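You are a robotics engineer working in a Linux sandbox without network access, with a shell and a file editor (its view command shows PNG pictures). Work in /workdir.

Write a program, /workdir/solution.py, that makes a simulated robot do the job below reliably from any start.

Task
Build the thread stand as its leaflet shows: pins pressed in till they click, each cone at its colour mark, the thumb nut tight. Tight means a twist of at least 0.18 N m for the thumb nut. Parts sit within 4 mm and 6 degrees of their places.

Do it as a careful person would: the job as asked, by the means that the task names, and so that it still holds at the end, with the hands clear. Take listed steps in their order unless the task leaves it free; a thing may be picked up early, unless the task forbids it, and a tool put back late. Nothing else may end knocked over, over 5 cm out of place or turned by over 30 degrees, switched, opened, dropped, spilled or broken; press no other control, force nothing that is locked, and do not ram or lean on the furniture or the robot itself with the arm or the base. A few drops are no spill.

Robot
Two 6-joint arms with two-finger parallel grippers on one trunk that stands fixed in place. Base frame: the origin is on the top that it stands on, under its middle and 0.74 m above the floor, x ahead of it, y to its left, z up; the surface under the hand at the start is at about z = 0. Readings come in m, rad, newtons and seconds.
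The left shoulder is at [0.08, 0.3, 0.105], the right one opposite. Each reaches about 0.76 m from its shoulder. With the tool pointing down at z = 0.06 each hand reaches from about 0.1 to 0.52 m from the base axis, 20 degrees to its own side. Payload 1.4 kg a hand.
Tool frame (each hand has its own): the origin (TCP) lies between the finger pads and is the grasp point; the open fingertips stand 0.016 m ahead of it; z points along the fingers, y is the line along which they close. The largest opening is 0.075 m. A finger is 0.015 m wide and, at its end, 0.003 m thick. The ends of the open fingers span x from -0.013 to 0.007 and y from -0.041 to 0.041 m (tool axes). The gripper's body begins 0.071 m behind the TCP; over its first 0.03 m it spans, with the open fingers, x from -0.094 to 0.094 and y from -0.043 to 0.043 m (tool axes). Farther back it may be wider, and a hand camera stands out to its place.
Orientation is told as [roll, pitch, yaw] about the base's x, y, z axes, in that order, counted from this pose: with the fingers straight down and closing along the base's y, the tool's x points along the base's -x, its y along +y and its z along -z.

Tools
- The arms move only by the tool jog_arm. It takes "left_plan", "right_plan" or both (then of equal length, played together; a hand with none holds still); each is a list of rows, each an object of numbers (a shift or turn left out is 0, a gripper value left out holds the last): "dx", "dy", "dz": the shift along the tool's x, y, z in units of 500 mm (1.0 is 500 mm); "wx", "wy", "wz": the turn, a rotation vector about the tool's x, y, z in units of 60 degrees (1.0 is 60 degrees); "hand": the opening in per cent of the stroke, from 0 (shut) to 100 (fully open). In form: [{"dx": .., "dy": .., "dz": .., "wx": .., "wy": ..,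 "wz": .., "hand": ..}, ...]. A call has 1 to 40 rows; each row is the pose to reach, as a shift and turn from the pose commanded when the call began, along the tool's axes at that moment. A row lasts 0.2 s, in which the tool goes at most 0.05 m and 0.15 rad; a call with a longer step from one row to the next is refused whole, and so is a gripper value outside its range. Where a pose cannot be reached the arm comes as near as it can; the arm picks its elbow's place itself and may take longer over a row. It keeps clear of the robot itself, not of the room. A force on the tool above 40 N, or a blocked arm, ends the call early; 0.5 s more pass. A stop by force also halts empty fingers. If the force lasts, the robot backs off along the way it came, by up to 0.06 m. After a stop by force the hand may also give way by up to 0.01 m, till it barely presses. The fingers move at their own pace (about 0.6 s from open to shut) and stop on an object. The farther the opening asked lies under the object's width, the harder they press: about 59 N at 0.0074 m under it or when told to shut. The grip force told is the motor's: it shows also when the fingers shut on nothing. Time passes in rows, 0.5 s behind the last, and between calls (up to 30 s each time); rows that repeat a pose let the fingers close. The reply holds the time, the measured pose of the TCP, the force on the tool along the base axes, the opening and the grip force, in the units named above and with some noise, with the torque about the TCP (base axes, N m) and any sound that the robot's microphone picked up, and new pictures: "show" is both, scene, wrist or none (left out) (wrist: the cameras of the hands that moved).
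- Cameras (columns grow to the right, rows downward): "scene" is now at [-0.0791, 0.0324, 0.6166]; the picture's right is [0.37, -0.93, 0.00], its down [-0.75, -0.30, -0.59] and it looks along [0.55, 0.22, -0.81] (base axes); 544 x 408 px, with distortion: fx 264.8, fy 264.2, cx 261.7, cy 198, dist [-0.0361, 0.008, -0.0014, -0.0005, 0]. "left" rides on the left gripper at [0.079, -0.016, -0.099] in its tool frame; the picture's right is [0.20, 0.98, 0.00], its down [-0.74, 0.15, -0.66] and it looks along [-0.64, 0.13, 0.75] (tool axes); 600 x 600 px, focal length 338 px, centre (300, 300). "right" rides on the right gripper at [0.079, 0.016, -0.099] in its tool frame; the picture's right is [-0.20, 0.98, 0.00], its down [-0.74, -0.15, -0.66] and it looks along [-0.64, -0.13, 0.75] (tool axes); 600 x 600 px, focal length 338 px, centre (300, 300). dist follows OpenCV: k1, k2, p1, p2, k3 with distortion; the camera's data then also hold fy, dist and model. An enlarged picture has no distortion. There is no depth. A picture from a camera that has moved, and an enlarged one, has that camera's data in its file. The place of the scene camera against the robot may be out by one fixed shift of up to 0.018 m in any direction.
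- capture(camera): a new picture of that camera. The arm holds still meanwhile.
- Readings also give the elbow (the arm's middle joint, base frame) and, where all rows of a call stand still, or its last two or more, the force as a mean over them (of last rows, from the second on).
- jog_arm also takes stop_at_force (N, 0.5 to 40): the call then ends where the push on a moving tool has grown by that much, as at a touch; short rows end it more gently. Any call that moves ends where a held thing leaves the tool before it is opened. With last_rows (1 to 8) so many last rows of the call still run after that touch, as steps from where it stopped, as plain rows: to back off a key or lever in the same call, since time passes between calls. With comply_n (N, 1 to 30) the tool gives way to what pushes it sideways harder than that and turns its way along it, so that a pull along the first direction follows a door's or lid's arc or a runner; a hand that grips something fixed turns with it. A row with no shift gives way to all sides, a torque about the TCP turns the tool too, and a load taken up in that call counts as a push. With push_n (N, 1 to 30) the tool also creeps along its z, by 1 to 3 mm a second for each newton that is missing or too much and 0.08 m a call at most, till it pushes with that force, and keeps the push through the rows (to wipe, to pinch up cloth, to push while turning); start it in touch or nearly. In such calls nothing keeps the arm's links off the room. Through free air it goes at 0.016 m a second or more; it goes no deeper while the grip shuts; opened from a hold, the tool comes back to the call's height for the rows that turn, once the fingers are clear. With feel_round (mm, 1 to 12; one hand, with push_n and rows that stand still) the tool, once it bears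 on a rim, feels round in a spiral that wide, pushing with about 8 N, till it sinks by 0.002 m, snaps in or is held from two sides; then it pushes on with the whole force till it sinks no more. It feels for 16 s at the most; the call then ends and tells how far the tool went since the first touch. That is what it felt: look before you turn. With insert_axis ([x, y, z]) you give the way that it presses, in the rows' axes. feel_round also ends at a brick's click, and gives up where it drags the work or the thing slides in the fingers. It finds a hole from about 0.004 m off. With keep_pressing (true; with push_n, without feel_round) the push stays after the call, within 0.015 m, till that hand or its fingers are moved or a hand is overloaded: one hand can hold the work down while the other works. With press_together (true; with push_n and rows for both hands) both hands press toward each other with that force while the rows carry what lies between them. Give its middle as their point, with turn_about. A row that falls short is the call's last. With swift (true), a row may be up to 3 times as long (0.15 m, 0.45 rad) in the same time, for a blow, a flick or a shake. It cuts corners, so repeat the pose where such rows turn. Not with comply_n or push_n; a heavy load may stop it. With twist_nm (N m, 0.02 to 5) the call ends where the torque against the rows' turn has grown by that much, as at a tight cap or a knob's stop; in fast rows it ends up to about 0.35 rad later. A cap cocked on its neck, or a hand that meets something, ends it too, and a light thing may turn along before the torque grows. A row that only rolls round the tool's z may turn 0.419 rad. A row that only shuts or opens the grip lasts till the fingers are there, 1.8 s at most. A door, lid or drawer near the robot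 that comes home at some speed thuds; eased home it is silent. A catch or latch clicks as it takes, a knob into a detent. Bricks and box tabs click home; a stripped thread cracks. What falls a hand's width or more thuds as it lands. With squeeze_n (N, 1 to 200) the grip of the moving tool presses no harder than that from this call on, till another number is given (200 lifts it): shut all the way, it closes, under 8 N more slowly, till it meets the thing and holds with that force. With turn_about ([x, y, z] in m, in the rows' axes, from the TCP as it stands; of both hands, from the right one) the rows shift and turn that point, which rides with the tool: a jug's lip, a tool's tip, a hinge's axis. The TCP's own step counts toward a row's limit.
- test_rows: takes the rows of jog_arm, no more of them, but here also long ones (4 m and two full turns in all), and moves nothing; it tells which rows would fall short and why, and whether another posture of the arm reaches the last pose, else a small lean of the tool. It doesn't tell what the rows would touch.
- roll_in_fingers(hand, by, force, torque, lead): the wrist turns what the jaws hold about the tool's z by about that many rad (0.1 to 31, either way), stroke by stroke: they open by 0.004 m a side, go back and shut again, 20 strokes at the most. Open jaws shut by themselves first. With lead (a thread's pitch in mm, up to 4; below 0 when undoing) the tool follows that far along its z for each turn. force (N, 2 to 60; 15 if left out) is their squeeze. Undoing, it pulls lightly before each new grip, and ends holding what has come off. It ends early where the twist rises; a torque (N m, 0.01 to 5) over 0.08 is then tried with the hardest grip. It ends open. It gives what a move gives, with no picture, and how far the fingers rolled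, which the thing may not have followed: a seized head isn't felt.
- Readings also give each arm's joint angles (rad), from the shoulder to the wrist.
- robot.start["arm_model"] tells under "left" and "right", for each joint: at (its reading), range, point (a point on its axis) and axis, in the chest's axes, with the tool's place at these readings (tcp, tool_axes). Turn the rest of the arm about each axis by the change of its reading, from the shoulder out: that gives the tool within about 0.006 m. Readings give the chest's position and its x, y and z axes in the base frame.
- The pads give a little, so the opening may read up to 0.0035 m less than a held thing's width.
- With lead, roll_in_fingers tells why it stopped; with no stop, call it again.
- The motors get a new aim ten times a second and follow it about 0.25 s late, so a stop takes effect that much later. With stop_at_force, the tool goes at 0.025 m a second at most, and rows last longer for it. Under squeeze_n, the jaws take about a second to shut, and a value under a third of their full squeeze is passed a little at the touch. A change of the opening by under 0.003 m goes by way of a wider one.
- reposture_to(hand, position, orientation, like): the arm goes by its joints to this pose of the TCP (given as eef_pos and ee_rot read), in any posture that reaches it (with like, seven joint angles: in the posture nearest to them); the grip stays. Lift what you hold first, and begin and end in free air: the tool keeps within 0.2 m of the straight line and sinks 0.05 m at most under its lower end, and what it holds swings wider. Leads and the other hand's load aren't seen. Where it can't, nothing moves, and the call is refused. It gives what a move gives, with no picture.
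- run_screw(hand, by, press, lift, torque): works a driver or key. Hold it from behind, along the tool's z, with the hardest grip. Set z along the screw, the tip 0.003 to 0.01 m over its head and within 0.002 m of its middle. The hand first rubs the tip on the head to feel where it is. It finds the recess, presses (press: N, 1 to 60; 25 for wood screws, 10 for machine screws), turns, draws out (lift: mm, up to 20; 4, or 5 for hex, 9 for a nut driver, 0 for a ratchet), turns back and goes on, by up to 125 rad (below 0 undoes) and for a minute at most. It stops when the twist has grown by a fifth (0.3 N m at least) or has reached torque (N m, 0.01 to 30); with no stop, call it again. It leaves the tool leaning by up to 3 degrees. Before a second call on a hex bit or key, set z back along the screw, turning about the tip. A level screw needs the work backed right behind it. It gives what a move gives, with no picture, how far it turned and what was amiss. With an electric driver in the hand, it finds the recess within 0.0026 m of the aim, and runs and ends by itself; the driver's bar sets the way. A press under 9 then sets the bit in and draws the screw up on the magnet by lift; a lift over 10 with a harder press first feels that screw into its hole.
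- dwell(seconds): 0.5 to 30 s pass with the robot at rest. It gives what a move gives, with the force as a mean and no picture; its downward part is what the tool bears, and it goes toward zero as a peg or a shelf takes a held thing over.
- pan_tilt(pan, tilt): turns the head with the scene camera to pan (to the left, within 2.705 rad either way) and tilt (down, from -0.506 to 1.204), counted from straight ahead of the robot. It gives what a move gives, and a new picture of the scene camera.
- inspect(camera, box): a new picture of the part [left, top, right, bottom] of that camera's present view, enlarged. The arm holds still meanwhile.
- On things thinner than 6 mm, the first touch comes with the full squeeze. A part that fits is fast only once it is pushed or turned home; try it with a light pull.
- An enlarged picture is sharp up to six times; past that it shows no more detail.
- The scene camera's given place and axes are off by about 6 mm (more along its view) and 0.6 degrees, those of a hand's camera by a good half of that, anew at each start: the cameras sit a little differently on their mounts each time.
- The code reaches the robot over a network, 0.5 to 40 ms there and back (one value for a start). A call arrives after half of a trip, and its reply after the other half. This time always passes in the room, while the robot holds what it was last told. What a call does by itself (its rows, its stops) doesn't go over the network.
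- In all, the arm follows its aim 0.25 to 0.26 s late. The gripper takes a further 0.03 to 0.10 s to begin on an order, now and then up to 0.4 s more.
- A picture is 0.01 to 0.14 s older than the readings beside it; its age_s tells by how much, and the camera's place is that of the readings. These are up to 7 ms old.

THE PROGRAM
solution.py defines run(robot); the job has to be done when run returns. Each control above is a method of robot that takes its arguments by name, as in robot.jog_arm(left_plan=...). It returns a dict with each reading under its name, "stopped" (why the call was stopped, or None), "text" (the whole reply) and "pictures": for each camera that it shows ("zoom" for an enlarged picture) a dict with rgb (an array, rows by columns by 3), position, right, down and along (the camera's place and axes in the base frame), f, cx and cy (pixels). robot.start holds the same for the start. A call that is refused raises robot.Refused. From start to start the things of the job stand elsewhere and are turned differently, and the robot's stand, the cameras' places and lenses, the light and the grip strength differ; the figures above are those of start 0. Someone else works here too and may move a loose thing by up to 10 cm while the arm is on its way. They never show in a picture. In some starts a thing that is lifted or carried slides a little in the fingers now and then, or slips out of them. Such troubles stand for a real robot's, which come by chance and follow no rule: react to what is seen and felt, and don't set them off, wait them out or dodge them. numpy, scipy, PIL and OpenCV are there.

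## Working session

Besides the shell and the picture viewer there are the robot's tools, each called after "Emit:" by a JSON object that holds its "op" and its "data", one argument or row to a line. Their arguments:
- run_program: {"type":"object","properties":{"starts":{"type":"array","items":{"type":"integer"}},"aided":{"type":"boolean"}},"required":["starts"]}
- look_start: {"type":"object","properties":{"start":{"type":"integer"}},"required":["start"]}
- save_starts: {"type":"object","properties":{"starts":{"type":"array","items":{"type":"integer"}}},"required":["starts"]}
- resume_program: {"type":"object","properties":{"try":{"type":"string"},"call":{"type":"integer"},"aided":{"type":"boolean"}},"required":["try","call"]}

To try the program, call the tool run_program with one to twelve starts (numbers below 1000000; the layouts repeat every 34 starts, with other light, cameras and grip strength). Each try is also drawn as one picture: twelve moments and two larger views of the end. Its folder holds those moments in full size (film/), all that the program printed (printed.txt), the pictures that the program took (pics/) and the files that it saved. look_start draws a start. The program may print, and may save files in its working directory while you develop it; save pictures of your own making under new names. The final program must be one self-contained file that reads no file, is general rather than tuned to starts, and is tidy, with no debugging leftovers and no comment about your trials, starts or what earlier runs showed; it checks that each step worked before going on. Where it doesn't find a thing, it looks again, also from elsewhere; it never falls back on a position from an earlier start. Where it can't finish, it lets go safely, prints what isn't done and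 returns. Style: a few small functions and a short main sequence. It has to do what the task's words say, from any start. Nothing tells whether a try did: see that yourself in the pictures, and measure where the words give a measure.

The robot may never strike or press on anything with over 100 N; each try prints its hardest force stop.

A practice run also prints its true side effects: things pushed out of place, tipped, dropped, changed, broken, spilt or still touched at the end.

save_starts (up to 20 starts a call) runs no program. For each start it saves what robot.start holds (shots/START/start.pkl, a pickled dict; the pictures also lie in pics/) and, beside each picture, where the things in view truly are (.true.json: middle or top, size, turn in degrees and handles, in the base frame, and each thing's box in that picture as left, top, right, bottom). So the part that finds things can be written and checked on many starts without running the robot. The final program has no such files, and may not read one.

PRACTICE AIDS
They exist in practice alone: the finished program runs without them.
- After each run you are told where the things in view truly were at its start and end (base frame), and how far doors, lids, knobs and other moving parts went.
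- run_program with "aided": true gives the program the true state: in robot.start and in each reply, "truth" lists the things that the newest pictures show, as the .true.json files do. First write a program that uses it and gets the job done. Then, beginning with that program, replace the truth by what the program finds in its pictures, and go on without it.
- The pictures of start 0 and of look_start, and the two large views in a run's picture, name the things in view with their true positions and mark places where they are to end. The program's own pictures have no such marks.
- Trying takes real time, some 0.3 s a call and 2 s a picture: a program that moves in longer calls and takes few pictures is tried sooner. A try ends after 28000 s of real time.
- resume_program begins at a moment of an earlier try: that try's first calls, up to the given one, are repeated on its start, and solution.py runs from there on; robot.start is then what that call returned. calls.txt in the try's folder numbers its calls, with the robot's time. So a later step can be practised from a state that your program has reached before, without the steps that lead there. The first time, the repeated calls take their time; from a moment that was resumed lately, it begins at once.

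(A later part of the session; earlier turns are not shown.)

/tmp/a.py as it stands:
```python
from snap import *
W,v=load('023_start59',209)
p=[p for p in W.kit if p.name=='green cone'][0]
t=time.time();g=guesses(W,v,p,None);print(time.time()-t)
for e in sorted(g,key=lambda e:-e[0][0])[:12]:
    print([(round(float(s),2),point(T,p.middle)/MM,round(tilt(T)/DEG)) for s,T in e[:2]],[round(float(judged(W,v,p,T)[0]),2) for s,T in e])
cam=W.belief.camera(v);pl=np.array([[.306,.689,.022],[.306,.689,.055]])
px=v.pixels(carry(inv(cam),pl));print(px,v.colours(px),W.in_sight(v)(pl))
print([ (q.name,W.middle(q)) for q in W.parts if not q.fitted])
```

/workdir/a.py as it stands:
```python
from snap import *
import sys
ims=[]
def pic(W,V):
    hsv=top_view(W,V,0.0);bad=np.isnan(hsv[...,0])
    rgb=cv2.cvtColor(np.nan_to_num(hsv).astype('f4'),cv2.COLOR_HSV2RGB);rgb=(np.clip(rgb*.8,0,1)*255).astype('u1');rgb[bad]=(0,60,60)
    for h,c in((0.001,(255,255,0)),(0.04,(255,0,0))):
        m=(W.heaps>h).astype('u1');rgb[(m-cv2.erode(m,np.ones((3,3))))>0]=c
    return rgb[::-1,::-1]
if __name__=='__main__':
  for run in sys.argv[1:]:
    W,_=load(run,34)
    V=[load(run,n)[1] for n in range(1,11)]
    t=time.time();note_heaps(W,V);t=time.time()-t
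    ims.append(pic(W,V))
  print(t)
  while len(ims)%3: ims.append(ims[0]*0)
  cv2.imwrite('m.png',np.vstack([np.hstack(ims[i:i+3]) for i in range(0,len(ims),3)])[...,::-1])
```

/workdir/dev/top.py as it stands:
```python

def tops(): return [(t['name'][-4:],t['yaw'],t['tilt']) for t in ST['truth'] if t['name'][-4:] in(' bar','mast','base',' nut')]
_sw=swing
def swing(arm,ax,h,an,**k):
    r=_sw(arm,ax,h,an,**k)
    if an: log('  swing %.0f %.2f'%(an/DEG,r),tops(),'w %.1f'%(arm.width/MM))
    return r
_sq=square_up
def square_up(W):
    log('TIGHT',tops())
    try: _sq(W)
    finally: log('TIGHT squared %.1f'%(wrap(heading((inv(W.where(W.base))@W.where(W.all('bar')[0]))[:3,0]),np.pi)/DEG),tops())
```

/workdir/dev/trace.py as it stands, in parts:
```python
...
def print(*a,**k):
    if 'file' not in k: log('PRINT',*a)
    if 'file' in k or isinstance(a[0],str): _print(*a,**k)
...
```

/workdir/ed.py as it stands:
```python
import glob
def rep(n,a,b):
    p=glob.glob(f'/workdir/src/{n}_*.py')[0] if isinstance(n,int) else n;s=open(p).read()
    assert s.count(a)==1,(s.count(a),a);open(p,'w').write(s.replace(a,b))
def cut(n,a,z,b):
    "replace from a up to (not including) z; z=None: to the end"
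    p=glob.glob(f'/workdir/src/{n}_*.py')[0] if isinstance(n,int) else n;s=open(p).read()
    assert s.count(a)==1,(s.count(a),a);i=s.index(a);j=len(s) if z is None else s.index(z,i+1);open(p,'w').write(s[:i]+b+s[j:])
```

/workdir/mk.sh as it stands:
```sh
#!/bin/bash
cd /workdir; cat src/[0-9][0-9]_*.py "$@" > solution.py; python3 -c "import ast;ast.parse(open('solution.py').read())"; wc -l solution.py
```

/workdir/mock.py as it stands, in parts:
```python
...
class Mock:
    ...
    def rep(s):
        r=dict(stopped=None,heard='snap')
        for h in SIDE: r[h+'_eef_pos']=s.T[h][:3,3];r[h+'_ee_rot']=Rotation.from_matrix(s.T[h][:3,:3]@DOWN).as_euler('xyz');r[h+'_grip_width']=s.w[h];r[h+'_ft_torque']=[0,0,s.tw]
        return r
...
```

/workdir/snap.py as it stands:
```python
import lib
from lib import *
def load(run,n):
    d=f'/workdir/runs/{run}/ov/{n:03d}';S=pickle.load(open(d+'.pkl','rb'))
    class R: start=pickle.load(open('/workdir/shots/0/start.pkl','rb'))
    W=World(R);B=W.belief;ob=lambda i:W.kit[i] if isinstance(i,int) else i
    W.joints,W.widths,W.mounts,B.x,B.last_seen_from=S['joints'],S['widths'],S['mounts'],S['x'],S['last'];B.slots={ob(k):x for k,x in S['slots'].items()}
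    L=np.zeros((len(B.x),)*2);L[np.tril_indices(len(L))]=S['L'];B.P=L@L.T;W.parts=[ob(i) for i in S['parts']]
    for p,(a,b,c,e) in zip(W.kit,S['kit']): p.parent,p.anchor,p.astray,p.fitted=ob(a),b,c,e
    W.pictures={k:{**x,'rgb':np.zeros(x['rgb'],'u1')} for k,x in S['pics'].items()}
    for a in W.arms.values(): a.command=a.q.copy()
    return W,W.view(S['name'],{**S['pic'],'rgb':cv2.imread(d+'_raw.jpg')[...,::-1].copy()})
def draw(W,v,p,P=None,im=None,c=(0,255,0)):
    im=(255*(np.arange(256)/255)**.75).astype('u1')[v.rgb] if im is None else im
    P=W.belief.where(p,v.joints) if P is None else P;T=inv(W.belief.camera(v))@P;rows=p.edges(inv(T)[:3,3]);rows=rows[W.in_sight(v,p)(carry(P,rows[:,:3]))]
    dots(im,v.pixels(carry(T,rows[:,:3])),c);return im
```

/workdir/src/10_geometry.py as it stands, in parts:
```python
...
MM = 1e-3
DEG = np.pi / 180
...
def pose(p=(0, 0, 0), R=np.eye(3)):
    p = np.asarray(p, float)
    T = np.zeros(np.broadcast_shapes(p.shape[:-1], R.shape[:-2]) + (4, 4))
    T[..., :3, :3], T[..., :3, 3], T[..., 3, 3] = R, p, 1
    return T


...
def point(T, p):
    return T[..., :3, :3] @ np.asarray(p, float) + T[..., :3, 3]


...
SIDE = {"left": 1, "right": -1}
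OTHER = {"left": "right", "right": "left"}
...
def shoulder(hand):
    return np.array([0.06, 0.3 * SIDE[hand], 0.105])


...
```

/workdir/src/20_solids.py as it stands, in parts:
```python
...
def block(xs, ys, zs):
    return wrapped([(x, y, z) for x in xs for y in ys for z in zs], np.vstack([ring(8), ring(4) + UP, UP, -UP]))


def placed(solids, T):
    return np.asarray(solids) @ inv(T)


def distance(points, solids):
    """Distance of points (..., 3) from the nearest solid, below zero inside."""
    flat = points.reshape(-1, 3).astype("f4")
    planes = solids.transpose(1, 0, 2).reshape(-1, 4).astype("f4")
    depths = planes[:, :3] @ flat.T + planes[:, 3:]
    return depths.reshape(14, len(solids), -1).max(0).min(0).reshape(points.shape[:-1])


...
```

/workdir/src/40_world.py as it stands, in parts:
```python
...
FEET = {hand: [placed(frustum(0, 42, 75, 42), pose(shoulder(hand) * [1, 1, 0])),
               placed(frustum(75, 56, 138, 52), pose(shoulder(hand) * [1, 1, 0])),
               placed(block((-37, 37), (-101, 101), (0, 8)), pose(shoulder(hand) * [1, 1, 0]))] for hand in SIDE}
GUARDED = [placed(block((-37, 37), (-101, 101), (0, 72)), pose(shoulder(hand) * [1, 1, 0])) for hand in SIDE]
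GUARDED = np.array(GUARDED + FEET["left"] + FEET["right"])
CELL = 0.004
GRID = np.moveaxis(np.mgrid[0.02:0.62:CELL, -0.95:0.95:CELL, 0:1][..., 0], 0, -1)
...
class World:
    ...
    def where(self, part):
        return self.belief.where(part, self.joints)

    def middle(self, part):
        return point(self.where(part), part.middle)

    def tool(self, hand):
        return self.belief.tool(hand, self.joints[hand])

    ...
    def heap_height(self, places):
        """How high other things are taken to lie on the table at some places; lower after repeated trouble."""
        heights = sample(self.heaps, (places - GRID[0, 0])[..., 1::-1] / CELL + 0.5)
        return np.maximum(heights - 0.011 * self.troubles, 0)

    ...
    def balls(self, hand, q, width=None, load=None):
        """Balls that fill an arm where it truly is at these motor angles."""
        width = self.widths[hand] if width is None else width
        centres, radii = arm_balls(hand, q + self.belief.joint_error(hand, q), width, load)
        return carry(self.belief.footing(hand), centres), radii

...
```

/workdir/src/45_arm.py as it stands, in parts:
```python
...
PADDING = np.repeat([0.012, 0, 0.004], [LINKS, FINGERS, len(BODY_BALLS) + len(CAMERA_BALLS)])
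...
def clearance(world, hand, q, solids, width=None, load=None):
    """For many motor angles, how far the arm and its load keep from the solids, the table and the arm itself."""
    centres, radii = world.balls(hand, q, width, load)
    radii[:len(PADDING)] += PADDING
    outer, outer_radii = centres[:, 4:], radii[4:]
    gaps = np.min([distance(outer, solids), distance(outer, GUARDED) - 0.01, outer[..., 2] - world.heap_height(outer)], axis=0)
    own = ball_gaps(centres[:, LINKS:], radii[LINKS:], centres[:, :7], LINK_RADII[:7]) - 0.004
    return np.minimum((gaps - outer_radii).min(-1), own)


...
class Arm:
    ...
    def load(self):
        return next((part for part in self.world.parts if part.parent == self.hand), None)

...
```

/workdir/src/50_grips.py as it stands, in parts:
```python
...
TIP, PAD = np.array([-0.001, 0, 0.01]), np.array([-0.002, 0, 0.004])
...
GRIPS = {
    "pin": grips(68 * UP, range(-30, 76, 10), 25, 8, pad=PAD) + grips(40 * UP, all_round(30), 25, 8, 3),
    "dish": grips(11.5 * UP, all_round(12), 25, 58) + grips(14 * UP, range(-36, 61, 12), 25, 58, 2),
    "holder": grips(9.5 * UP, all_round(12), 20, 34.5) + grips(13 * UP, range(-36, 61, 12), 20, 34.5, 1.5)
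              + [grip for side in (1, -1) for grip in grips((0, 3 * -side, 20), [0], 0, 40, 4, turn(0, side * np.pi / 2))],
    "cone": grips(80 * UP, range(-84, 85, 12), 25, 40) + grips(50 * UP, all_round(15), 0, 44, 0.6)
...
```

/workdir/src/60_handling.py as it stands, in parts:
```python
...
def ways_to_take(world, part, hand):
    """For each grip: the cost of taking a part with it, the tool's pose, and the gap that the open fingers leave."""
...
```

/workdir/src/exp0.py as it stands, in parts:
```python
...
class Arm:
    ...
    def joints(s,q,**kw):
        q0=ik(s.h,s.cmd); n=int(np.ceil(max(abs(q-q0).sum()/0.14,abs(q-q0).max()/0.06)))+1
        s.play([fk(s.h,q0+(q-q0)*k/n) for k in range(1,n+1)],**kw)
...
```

View /workdir/m.png

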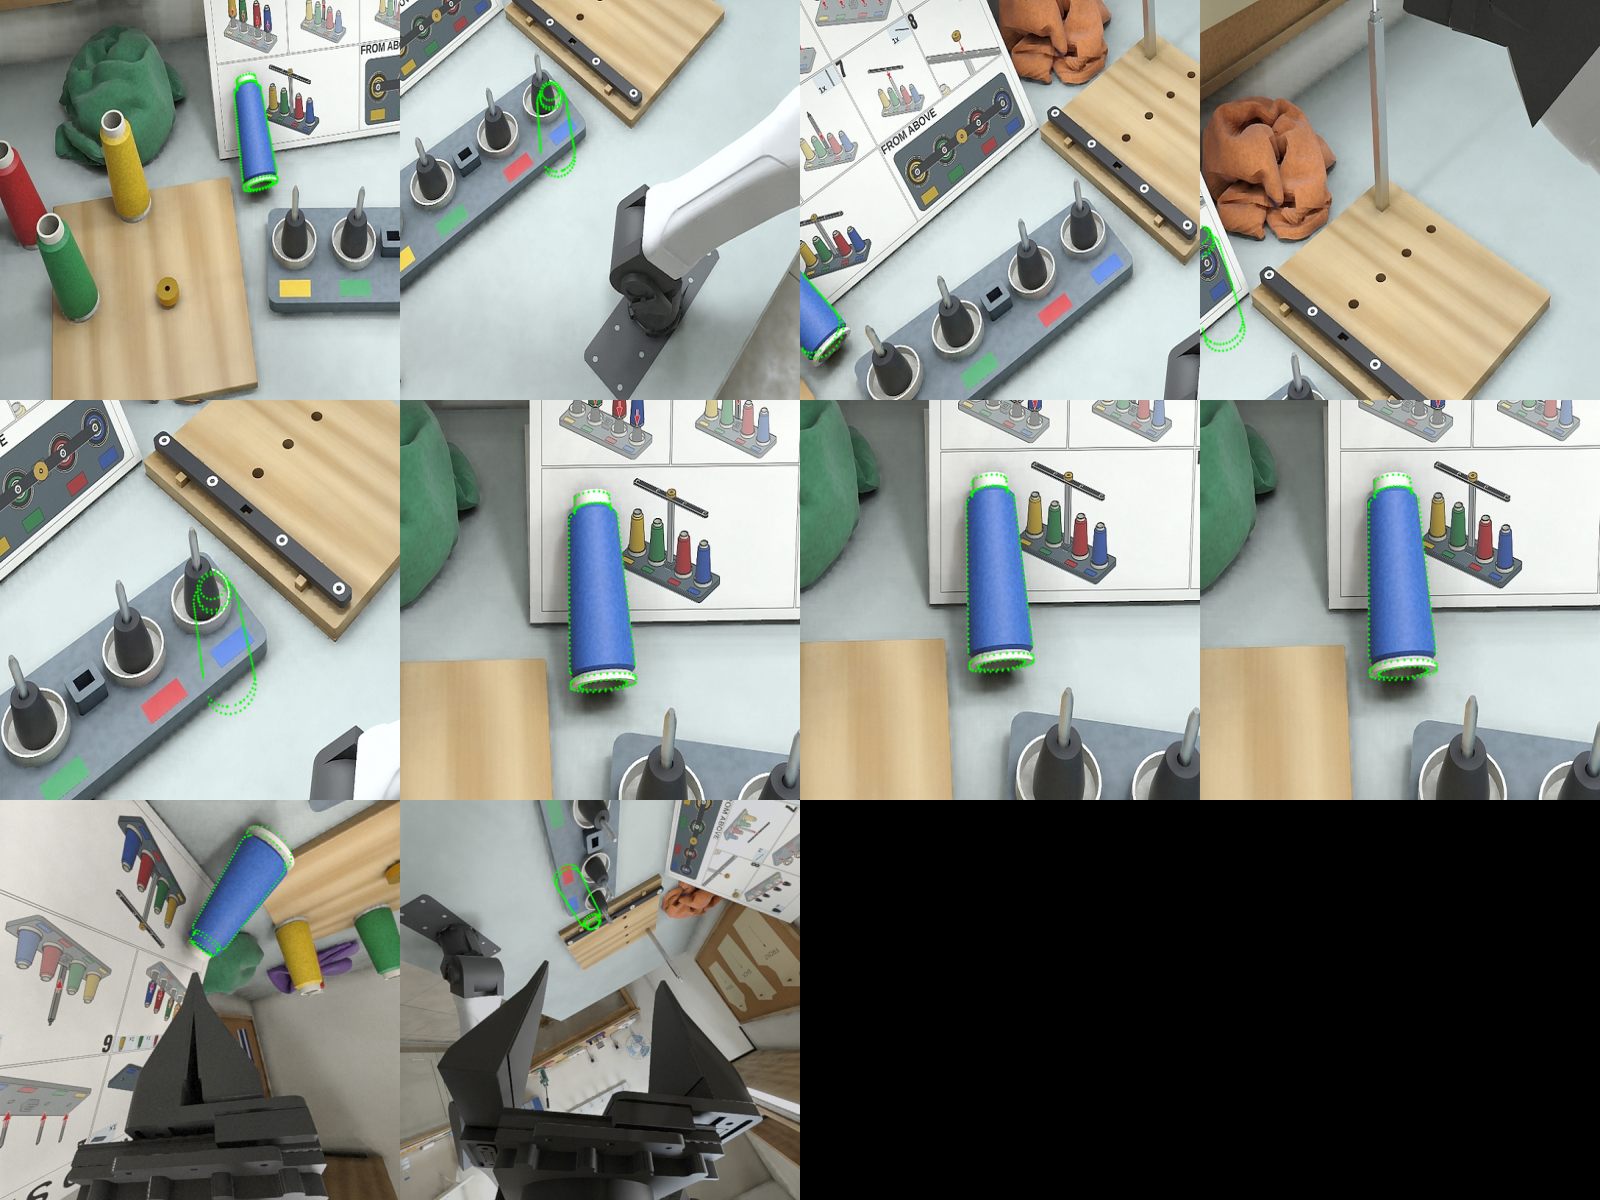

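```bash
cd /workdir && awk '$1>=749 && $1<=900' runs/024_start43/log.txt | grep "would meet\|see#.*left holder\|slide\|approach" | sed 's/lead.*//; s/left hand out.*short/short/; s/share.*//' | awk '{$1="";printf "%s |",$0}' | cut -c1-1800; echo; cat > c.py <<'E'
from a import *
for n in (197,199,218,219,220,222,224):
    W,v=load('024_start43',n);c,r=W.balls('left',W.joints['left']);r=r+PADDING
    o=''
    for k in (1,6):
        d=distance(c,GUARDED[[k]])-r;o+=' G%d %.1f #%d %s'%(k,d.min()/MM,d.argmin(),c[d.argmin()])
    print(n,o,W.tool('left')[:3,3],W.tool('left')[:3,0],W.tool('left')[:3,2])
E
export OMP_NUM_THREADS=1 OPENBLAS_NUM_THREADS=1; python3 c.py; grep -l "would meet" runs/02[034]*/log.txt
```

```text
 see#196 left holder | ! short by 0.005 m and 0.0 rad) | approach miss [-3.5 -3.1 0.3] | see#197 left holder | ! short by 0.004 m and 0.0 rad) | slide [ -9.8 -10.3 -17.2] miss [ -8.6 -8.2 -14.1] | slide [ 5. 6.8 26.1] miss [-0.5 2.4 -4.5] | see#198 left holder | approach miss [-2.6 -1.7 -6.7] | see#199 left holder | slide [ 2.2 6.9 14.5] miss [-0.4 -0.6 1.4] | see#200 left holder | approach miss [0.8 0. 0.8] | see#201 left holder | ! short by 0.004 m and 0.0 rad) | slide [ -9.1 -8.7 -19.8] miss [ -7.5 -5.1 -16.5] | slide [ 6.6 9.6 23.6] miss [-0.3 -1.2 0.5] | see#202 left holder | ! short by 0.004 m and 0.0 rad) | approach miss [-2. -2.1 -9.2] | see#203 left holder | slide [ 4.5 6.7 13.3] miss [ 1.5 -0.1 -3.2] | see#204 left holder | approach miss [-2.1 -2.9 -2.4] | see#205 left holder | slide [ 5.5 5.3 19.8] miss [ 1. -0.5 3.3] | see#206 left holder | see#207 left holder | ! short by 0.007 m and 0.0 rad) | approach miss [ -3.1 -8.1 -12. ] | see#208 left holder | slide [1.1 2.7 8.8] miss [-2.3 3.5 -0.8] | see#209 left holder | approach miss [ -4.9 3.8 -15.7]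 | see#210 left holder | slide [-0.5 14.3 6.6] miss [-0.2 0.5 -2. ] | see#211 left holder | see#212 left holder | approach miss [-2. 3.1 -5.7] | see#213 left holder | slide [ 1. 17.9 13.8] miss [ 1.1 -2.6 3.9] | see#214 left holder | see#215 left holder | ! short by 0.004 m and 0.0 rad) | approach miss [ -3.5 -7.8 -15.7] | see#216 left holder | slide [1.7 2. 7.6] miss [-1.2 0.4 -1.7] | see#217 left holder | ! short by 0.004 m and 0.0 rad) | approach miss [-2.9 -5.3 -8.3] | see#218 left holder | slide [-0.2 4.8 13.6] miss [ 0.5 -1. 3.3] | see#219 left holder | ! short by 0.003 m and 0.0 rad) | approach miss [ -4.9 -8.2 -14.2] | see#220 left holder | slide [-1.2 2. 7.8] miss [-1.1 0.5 0.8] | see#221 left holder | appro

197  G1 35.8 #65 [ 0.14 -0.23  0.09] G6 24.4 #74 [ 0.13 -0.23  0.14] [ 0.18 -0.24  0.04] [ 0.54  0.61 -0.58] [-0.4  -0.43 -0.81]
199  G1 38.6 #61 [ 0.14 -0.23  0.08] G6 24.9 #74 [ 0.13 -0.23  0.15] [ 0.18 -0.24  0.04] [ 0.54  0.6  -0.59] [-0.4  -0.44 -0.8 ]
218  G1 30.1 #61 [ 0.13 -0.23  0.08] G6 12.8 #74 [ 0.12 -0.25  0.15] [ 0.17 -0.23  0.05] [ 0.29  0.77 -0.57] [-0.22 -0.53 -0.82]
219  G1 34.2 #60 [ 0.14 -0.22  0.09] G6 16.6 #74 [ 0.12 -0.24  0.16] [ 0.17 -0.23  0.06] [ 0.29  0.77 -0.57] [-0.22 -0.52 -0.82]
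220  G1 31.5 #61 [ 0.13 -0.23  0.09] G6 14.8 #74 [ 0.12 -0.24  0.15] [ 0.17 -0.23  0.05] [ 0.3   0.76 -0.57] [-0.22 -0.53 -0.82]
222  G1 28.0 #66 [ 0.14 -0.19  0.08] G6 25.6 #74 [ 0.13 -0.23  0.15] [ 0.17 -0.24  0.04] [ 0.17  0.65 -0.74] [-0.18 -0.72 -0.67]
224  G1 22.3 #67 [ 0.13 -0.2   0.08] G6 24.4 #74 [ 0.12 -0.23  0.14] [ 0.17 -0.23  0.03] [ 0.14  0.66 -0.74] [-0.16 -0.72 -0.68]
runs/020_start10/log.txt
runs/020_start13/log.txt
runs/020_start18/log.txt
runs/020_start3/log.txt
runs/020_start30/log.txt
runs/023_start37/log.txt
runs/024_start41/log.txt
runs/024_start43/log.txt
```

```bash
cd /workdir && grep -c "meet the other" runs/02[034]*/log.txt | grep -v ":0"; grep -B3 -A2 "would meet" runs/024_start41/log.txt | cut -c1-170 | head -14; python3 - <<'E'
from ed import *
rep(40,'''GUARDED = np.array(GUARDED + FEET["left"] + FEET["right"])
''','')
rep(45,'''    gaps = np.min([distance(outer, solids), distance(outer, GUARDED) - 0.01, outer[..., 2] - world.heap_height(outer)], axis=0)
''','''    gaps = np.min([distance(outer, solids), distance(outer, GUARDED[hand]), outer[..., 2] - world.heap_height(outer)], axis=0)
''')
cut(40,"GUARDED = [","CELL =",'''PLINTHS = [placed(block((-37, 37), (-101, 101), (0, 72)), pose(shoulder(hand) * [1, 1, 0])) for hand in SIDE]
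# What the robot's own guard keeps each arm out of.
GUARDED = {hand: np.vstack([swollen(PLINTHS + FEET[hand], 0.01), swollen(FEET[OTHER[hand]], 0.028)]) for hand in SIDE}
''')
rep(20,'''def distance(points''','''def swollen(solids, margin):
    return np.asarray(solids) - [0, 0, 0, margin]


def distance(points''')
E
cat > c.py <<'E'
from a import *
def desc(g): return '%.0f/%.0f'%(point(g.pose,TIP)[2]/MM,np.arctan2(-g.pose[2,0],-g.pose[2,2])/DEG)
W,v=load('024_start43',197)
p=min((p for p in W.parts if p.name=='holder'),key=lambda p:norm(W.middle(p)-W.tool('left')[:3,3]));print(W.middle(p),W.where(p)[:3,2])
for hand in SIDE:
    c,t,g=ways_to_take(W,p,hand);print(hand,' '.join('%s:%.1f%s'%(desc(GRIPS[p.kind][j]),c[j],'n'*bool(g[j]<.01)) for j in np.argsort(c)[:6] if np.isfinite(c[j])),t[c.argmin()][:3,0])
E
export OMP_NUM_THREADS=1 OPENBLAS_NUM_THREADS=1; python3 c.py; (python3 mock.py $(seq 0 16) > m1.txt & python3 mock.py $(seq 17 33) > m2.txt; wait); cat m1.txt m2.txt | awk '{n=gsub(/PUT/,"PUT");h=gsub(/HAND/,"HAND"); i=index($0,"["); printf "%s put%d hand%d %s %s\n",$1,n,h,(index($0,"GIVEUP")?"GIVEUP":""),(i?substr($0,i):"")}' | paste -sd' ' 
```

```text
runs/020_start13/log.txt:1
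runs/024_start43/log.txt:10
 421.7   see#104 scene dish share 0.00 of 7 d [ 0.  0.  0.  0. -0.  0.]
 421.7   offset [-0.2 -1.7 76. ] rot [ 0.3 -0.   0.1] TRUE [ 146. -149.  102.] tilt 2 yaw -102.0 est-true [-1.5 -1.9 -0.6]
 421.7 lower
 426.3   ! left hand out of reach, approached as far as the arm can row 18 (row 18: the arm would meet the robot's body; short by 0.004 m and 0.0 rad)
 427.0   slide [ -3.4  -0.5 -77. ] miss [ 1.8 -0.6 -3. ] lead [-2.1  0.9  2.  -3.1 -1.  -1.8] F [ 0.2 -0.5  0.1] w 56.9
 429.8   push [-0. -0. -2.] miss [ 1.3 -1.   1.6] lead [ 0.  12.1 -0.3 17.2  7.1  0.4] F [ 0.6 -1.4  1.4] tau*10 [ 2.2 -6.8 -8.4 -4.2  1.  -0.1]
[ 0.16 -0.25  0.02] [ 0. -0.  1.]
left  [ 1.    0.05 -0.  ]
right 10/-0:1.8 9/-12:2.2 13/-0:2.9 13/-12:3.0 10/-24:3.2 13/-24:3.7 [-0.89  0.45  0.  ]
Still running in the background as job /tmp/bash_jobs.1000/3cffc7e4e614 (pid 9814).
```

```bash
tail -1 /tmp/bash_jobs.1000/3cffc7e4e614/stdout; cd /workdir; ./mk.sh dev/trace.py dev/top.py; cp -r src bak/src_025
```

```text
0 put0 hand0   1 put0 hand0   2 put0 hand0   3 put1 hand1   4 put1 hand0   5 put0 hand1   6 put0 hand0   7 put0 hand0   8 put1 hand1   9 put1 hand1   10 put0 hand0   11 put1 hand1   12 put2 hand1   13 put1 hand0   14 put0 hand0   15 put1 hand0   16 put1 hand0   17 put0 hand0   18 put1 hand1   19 put0 hand0  ['dish: found no way to bring the dish.'] 20 put0 hand1   21 put1 hand0   22 put0 hand1   23 put0 hand1   24 put0 hand1   25 put1 hand0  ['red cone: found no way to bring the red cone.'] 26 put2 hand0   27 put0 hand0   28 put0 hand0   29 put0 hand0   30 put0 hand1   31 put0 hand0   32 put1 hand0   33 put1 hand1  
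2423 solution.py
```

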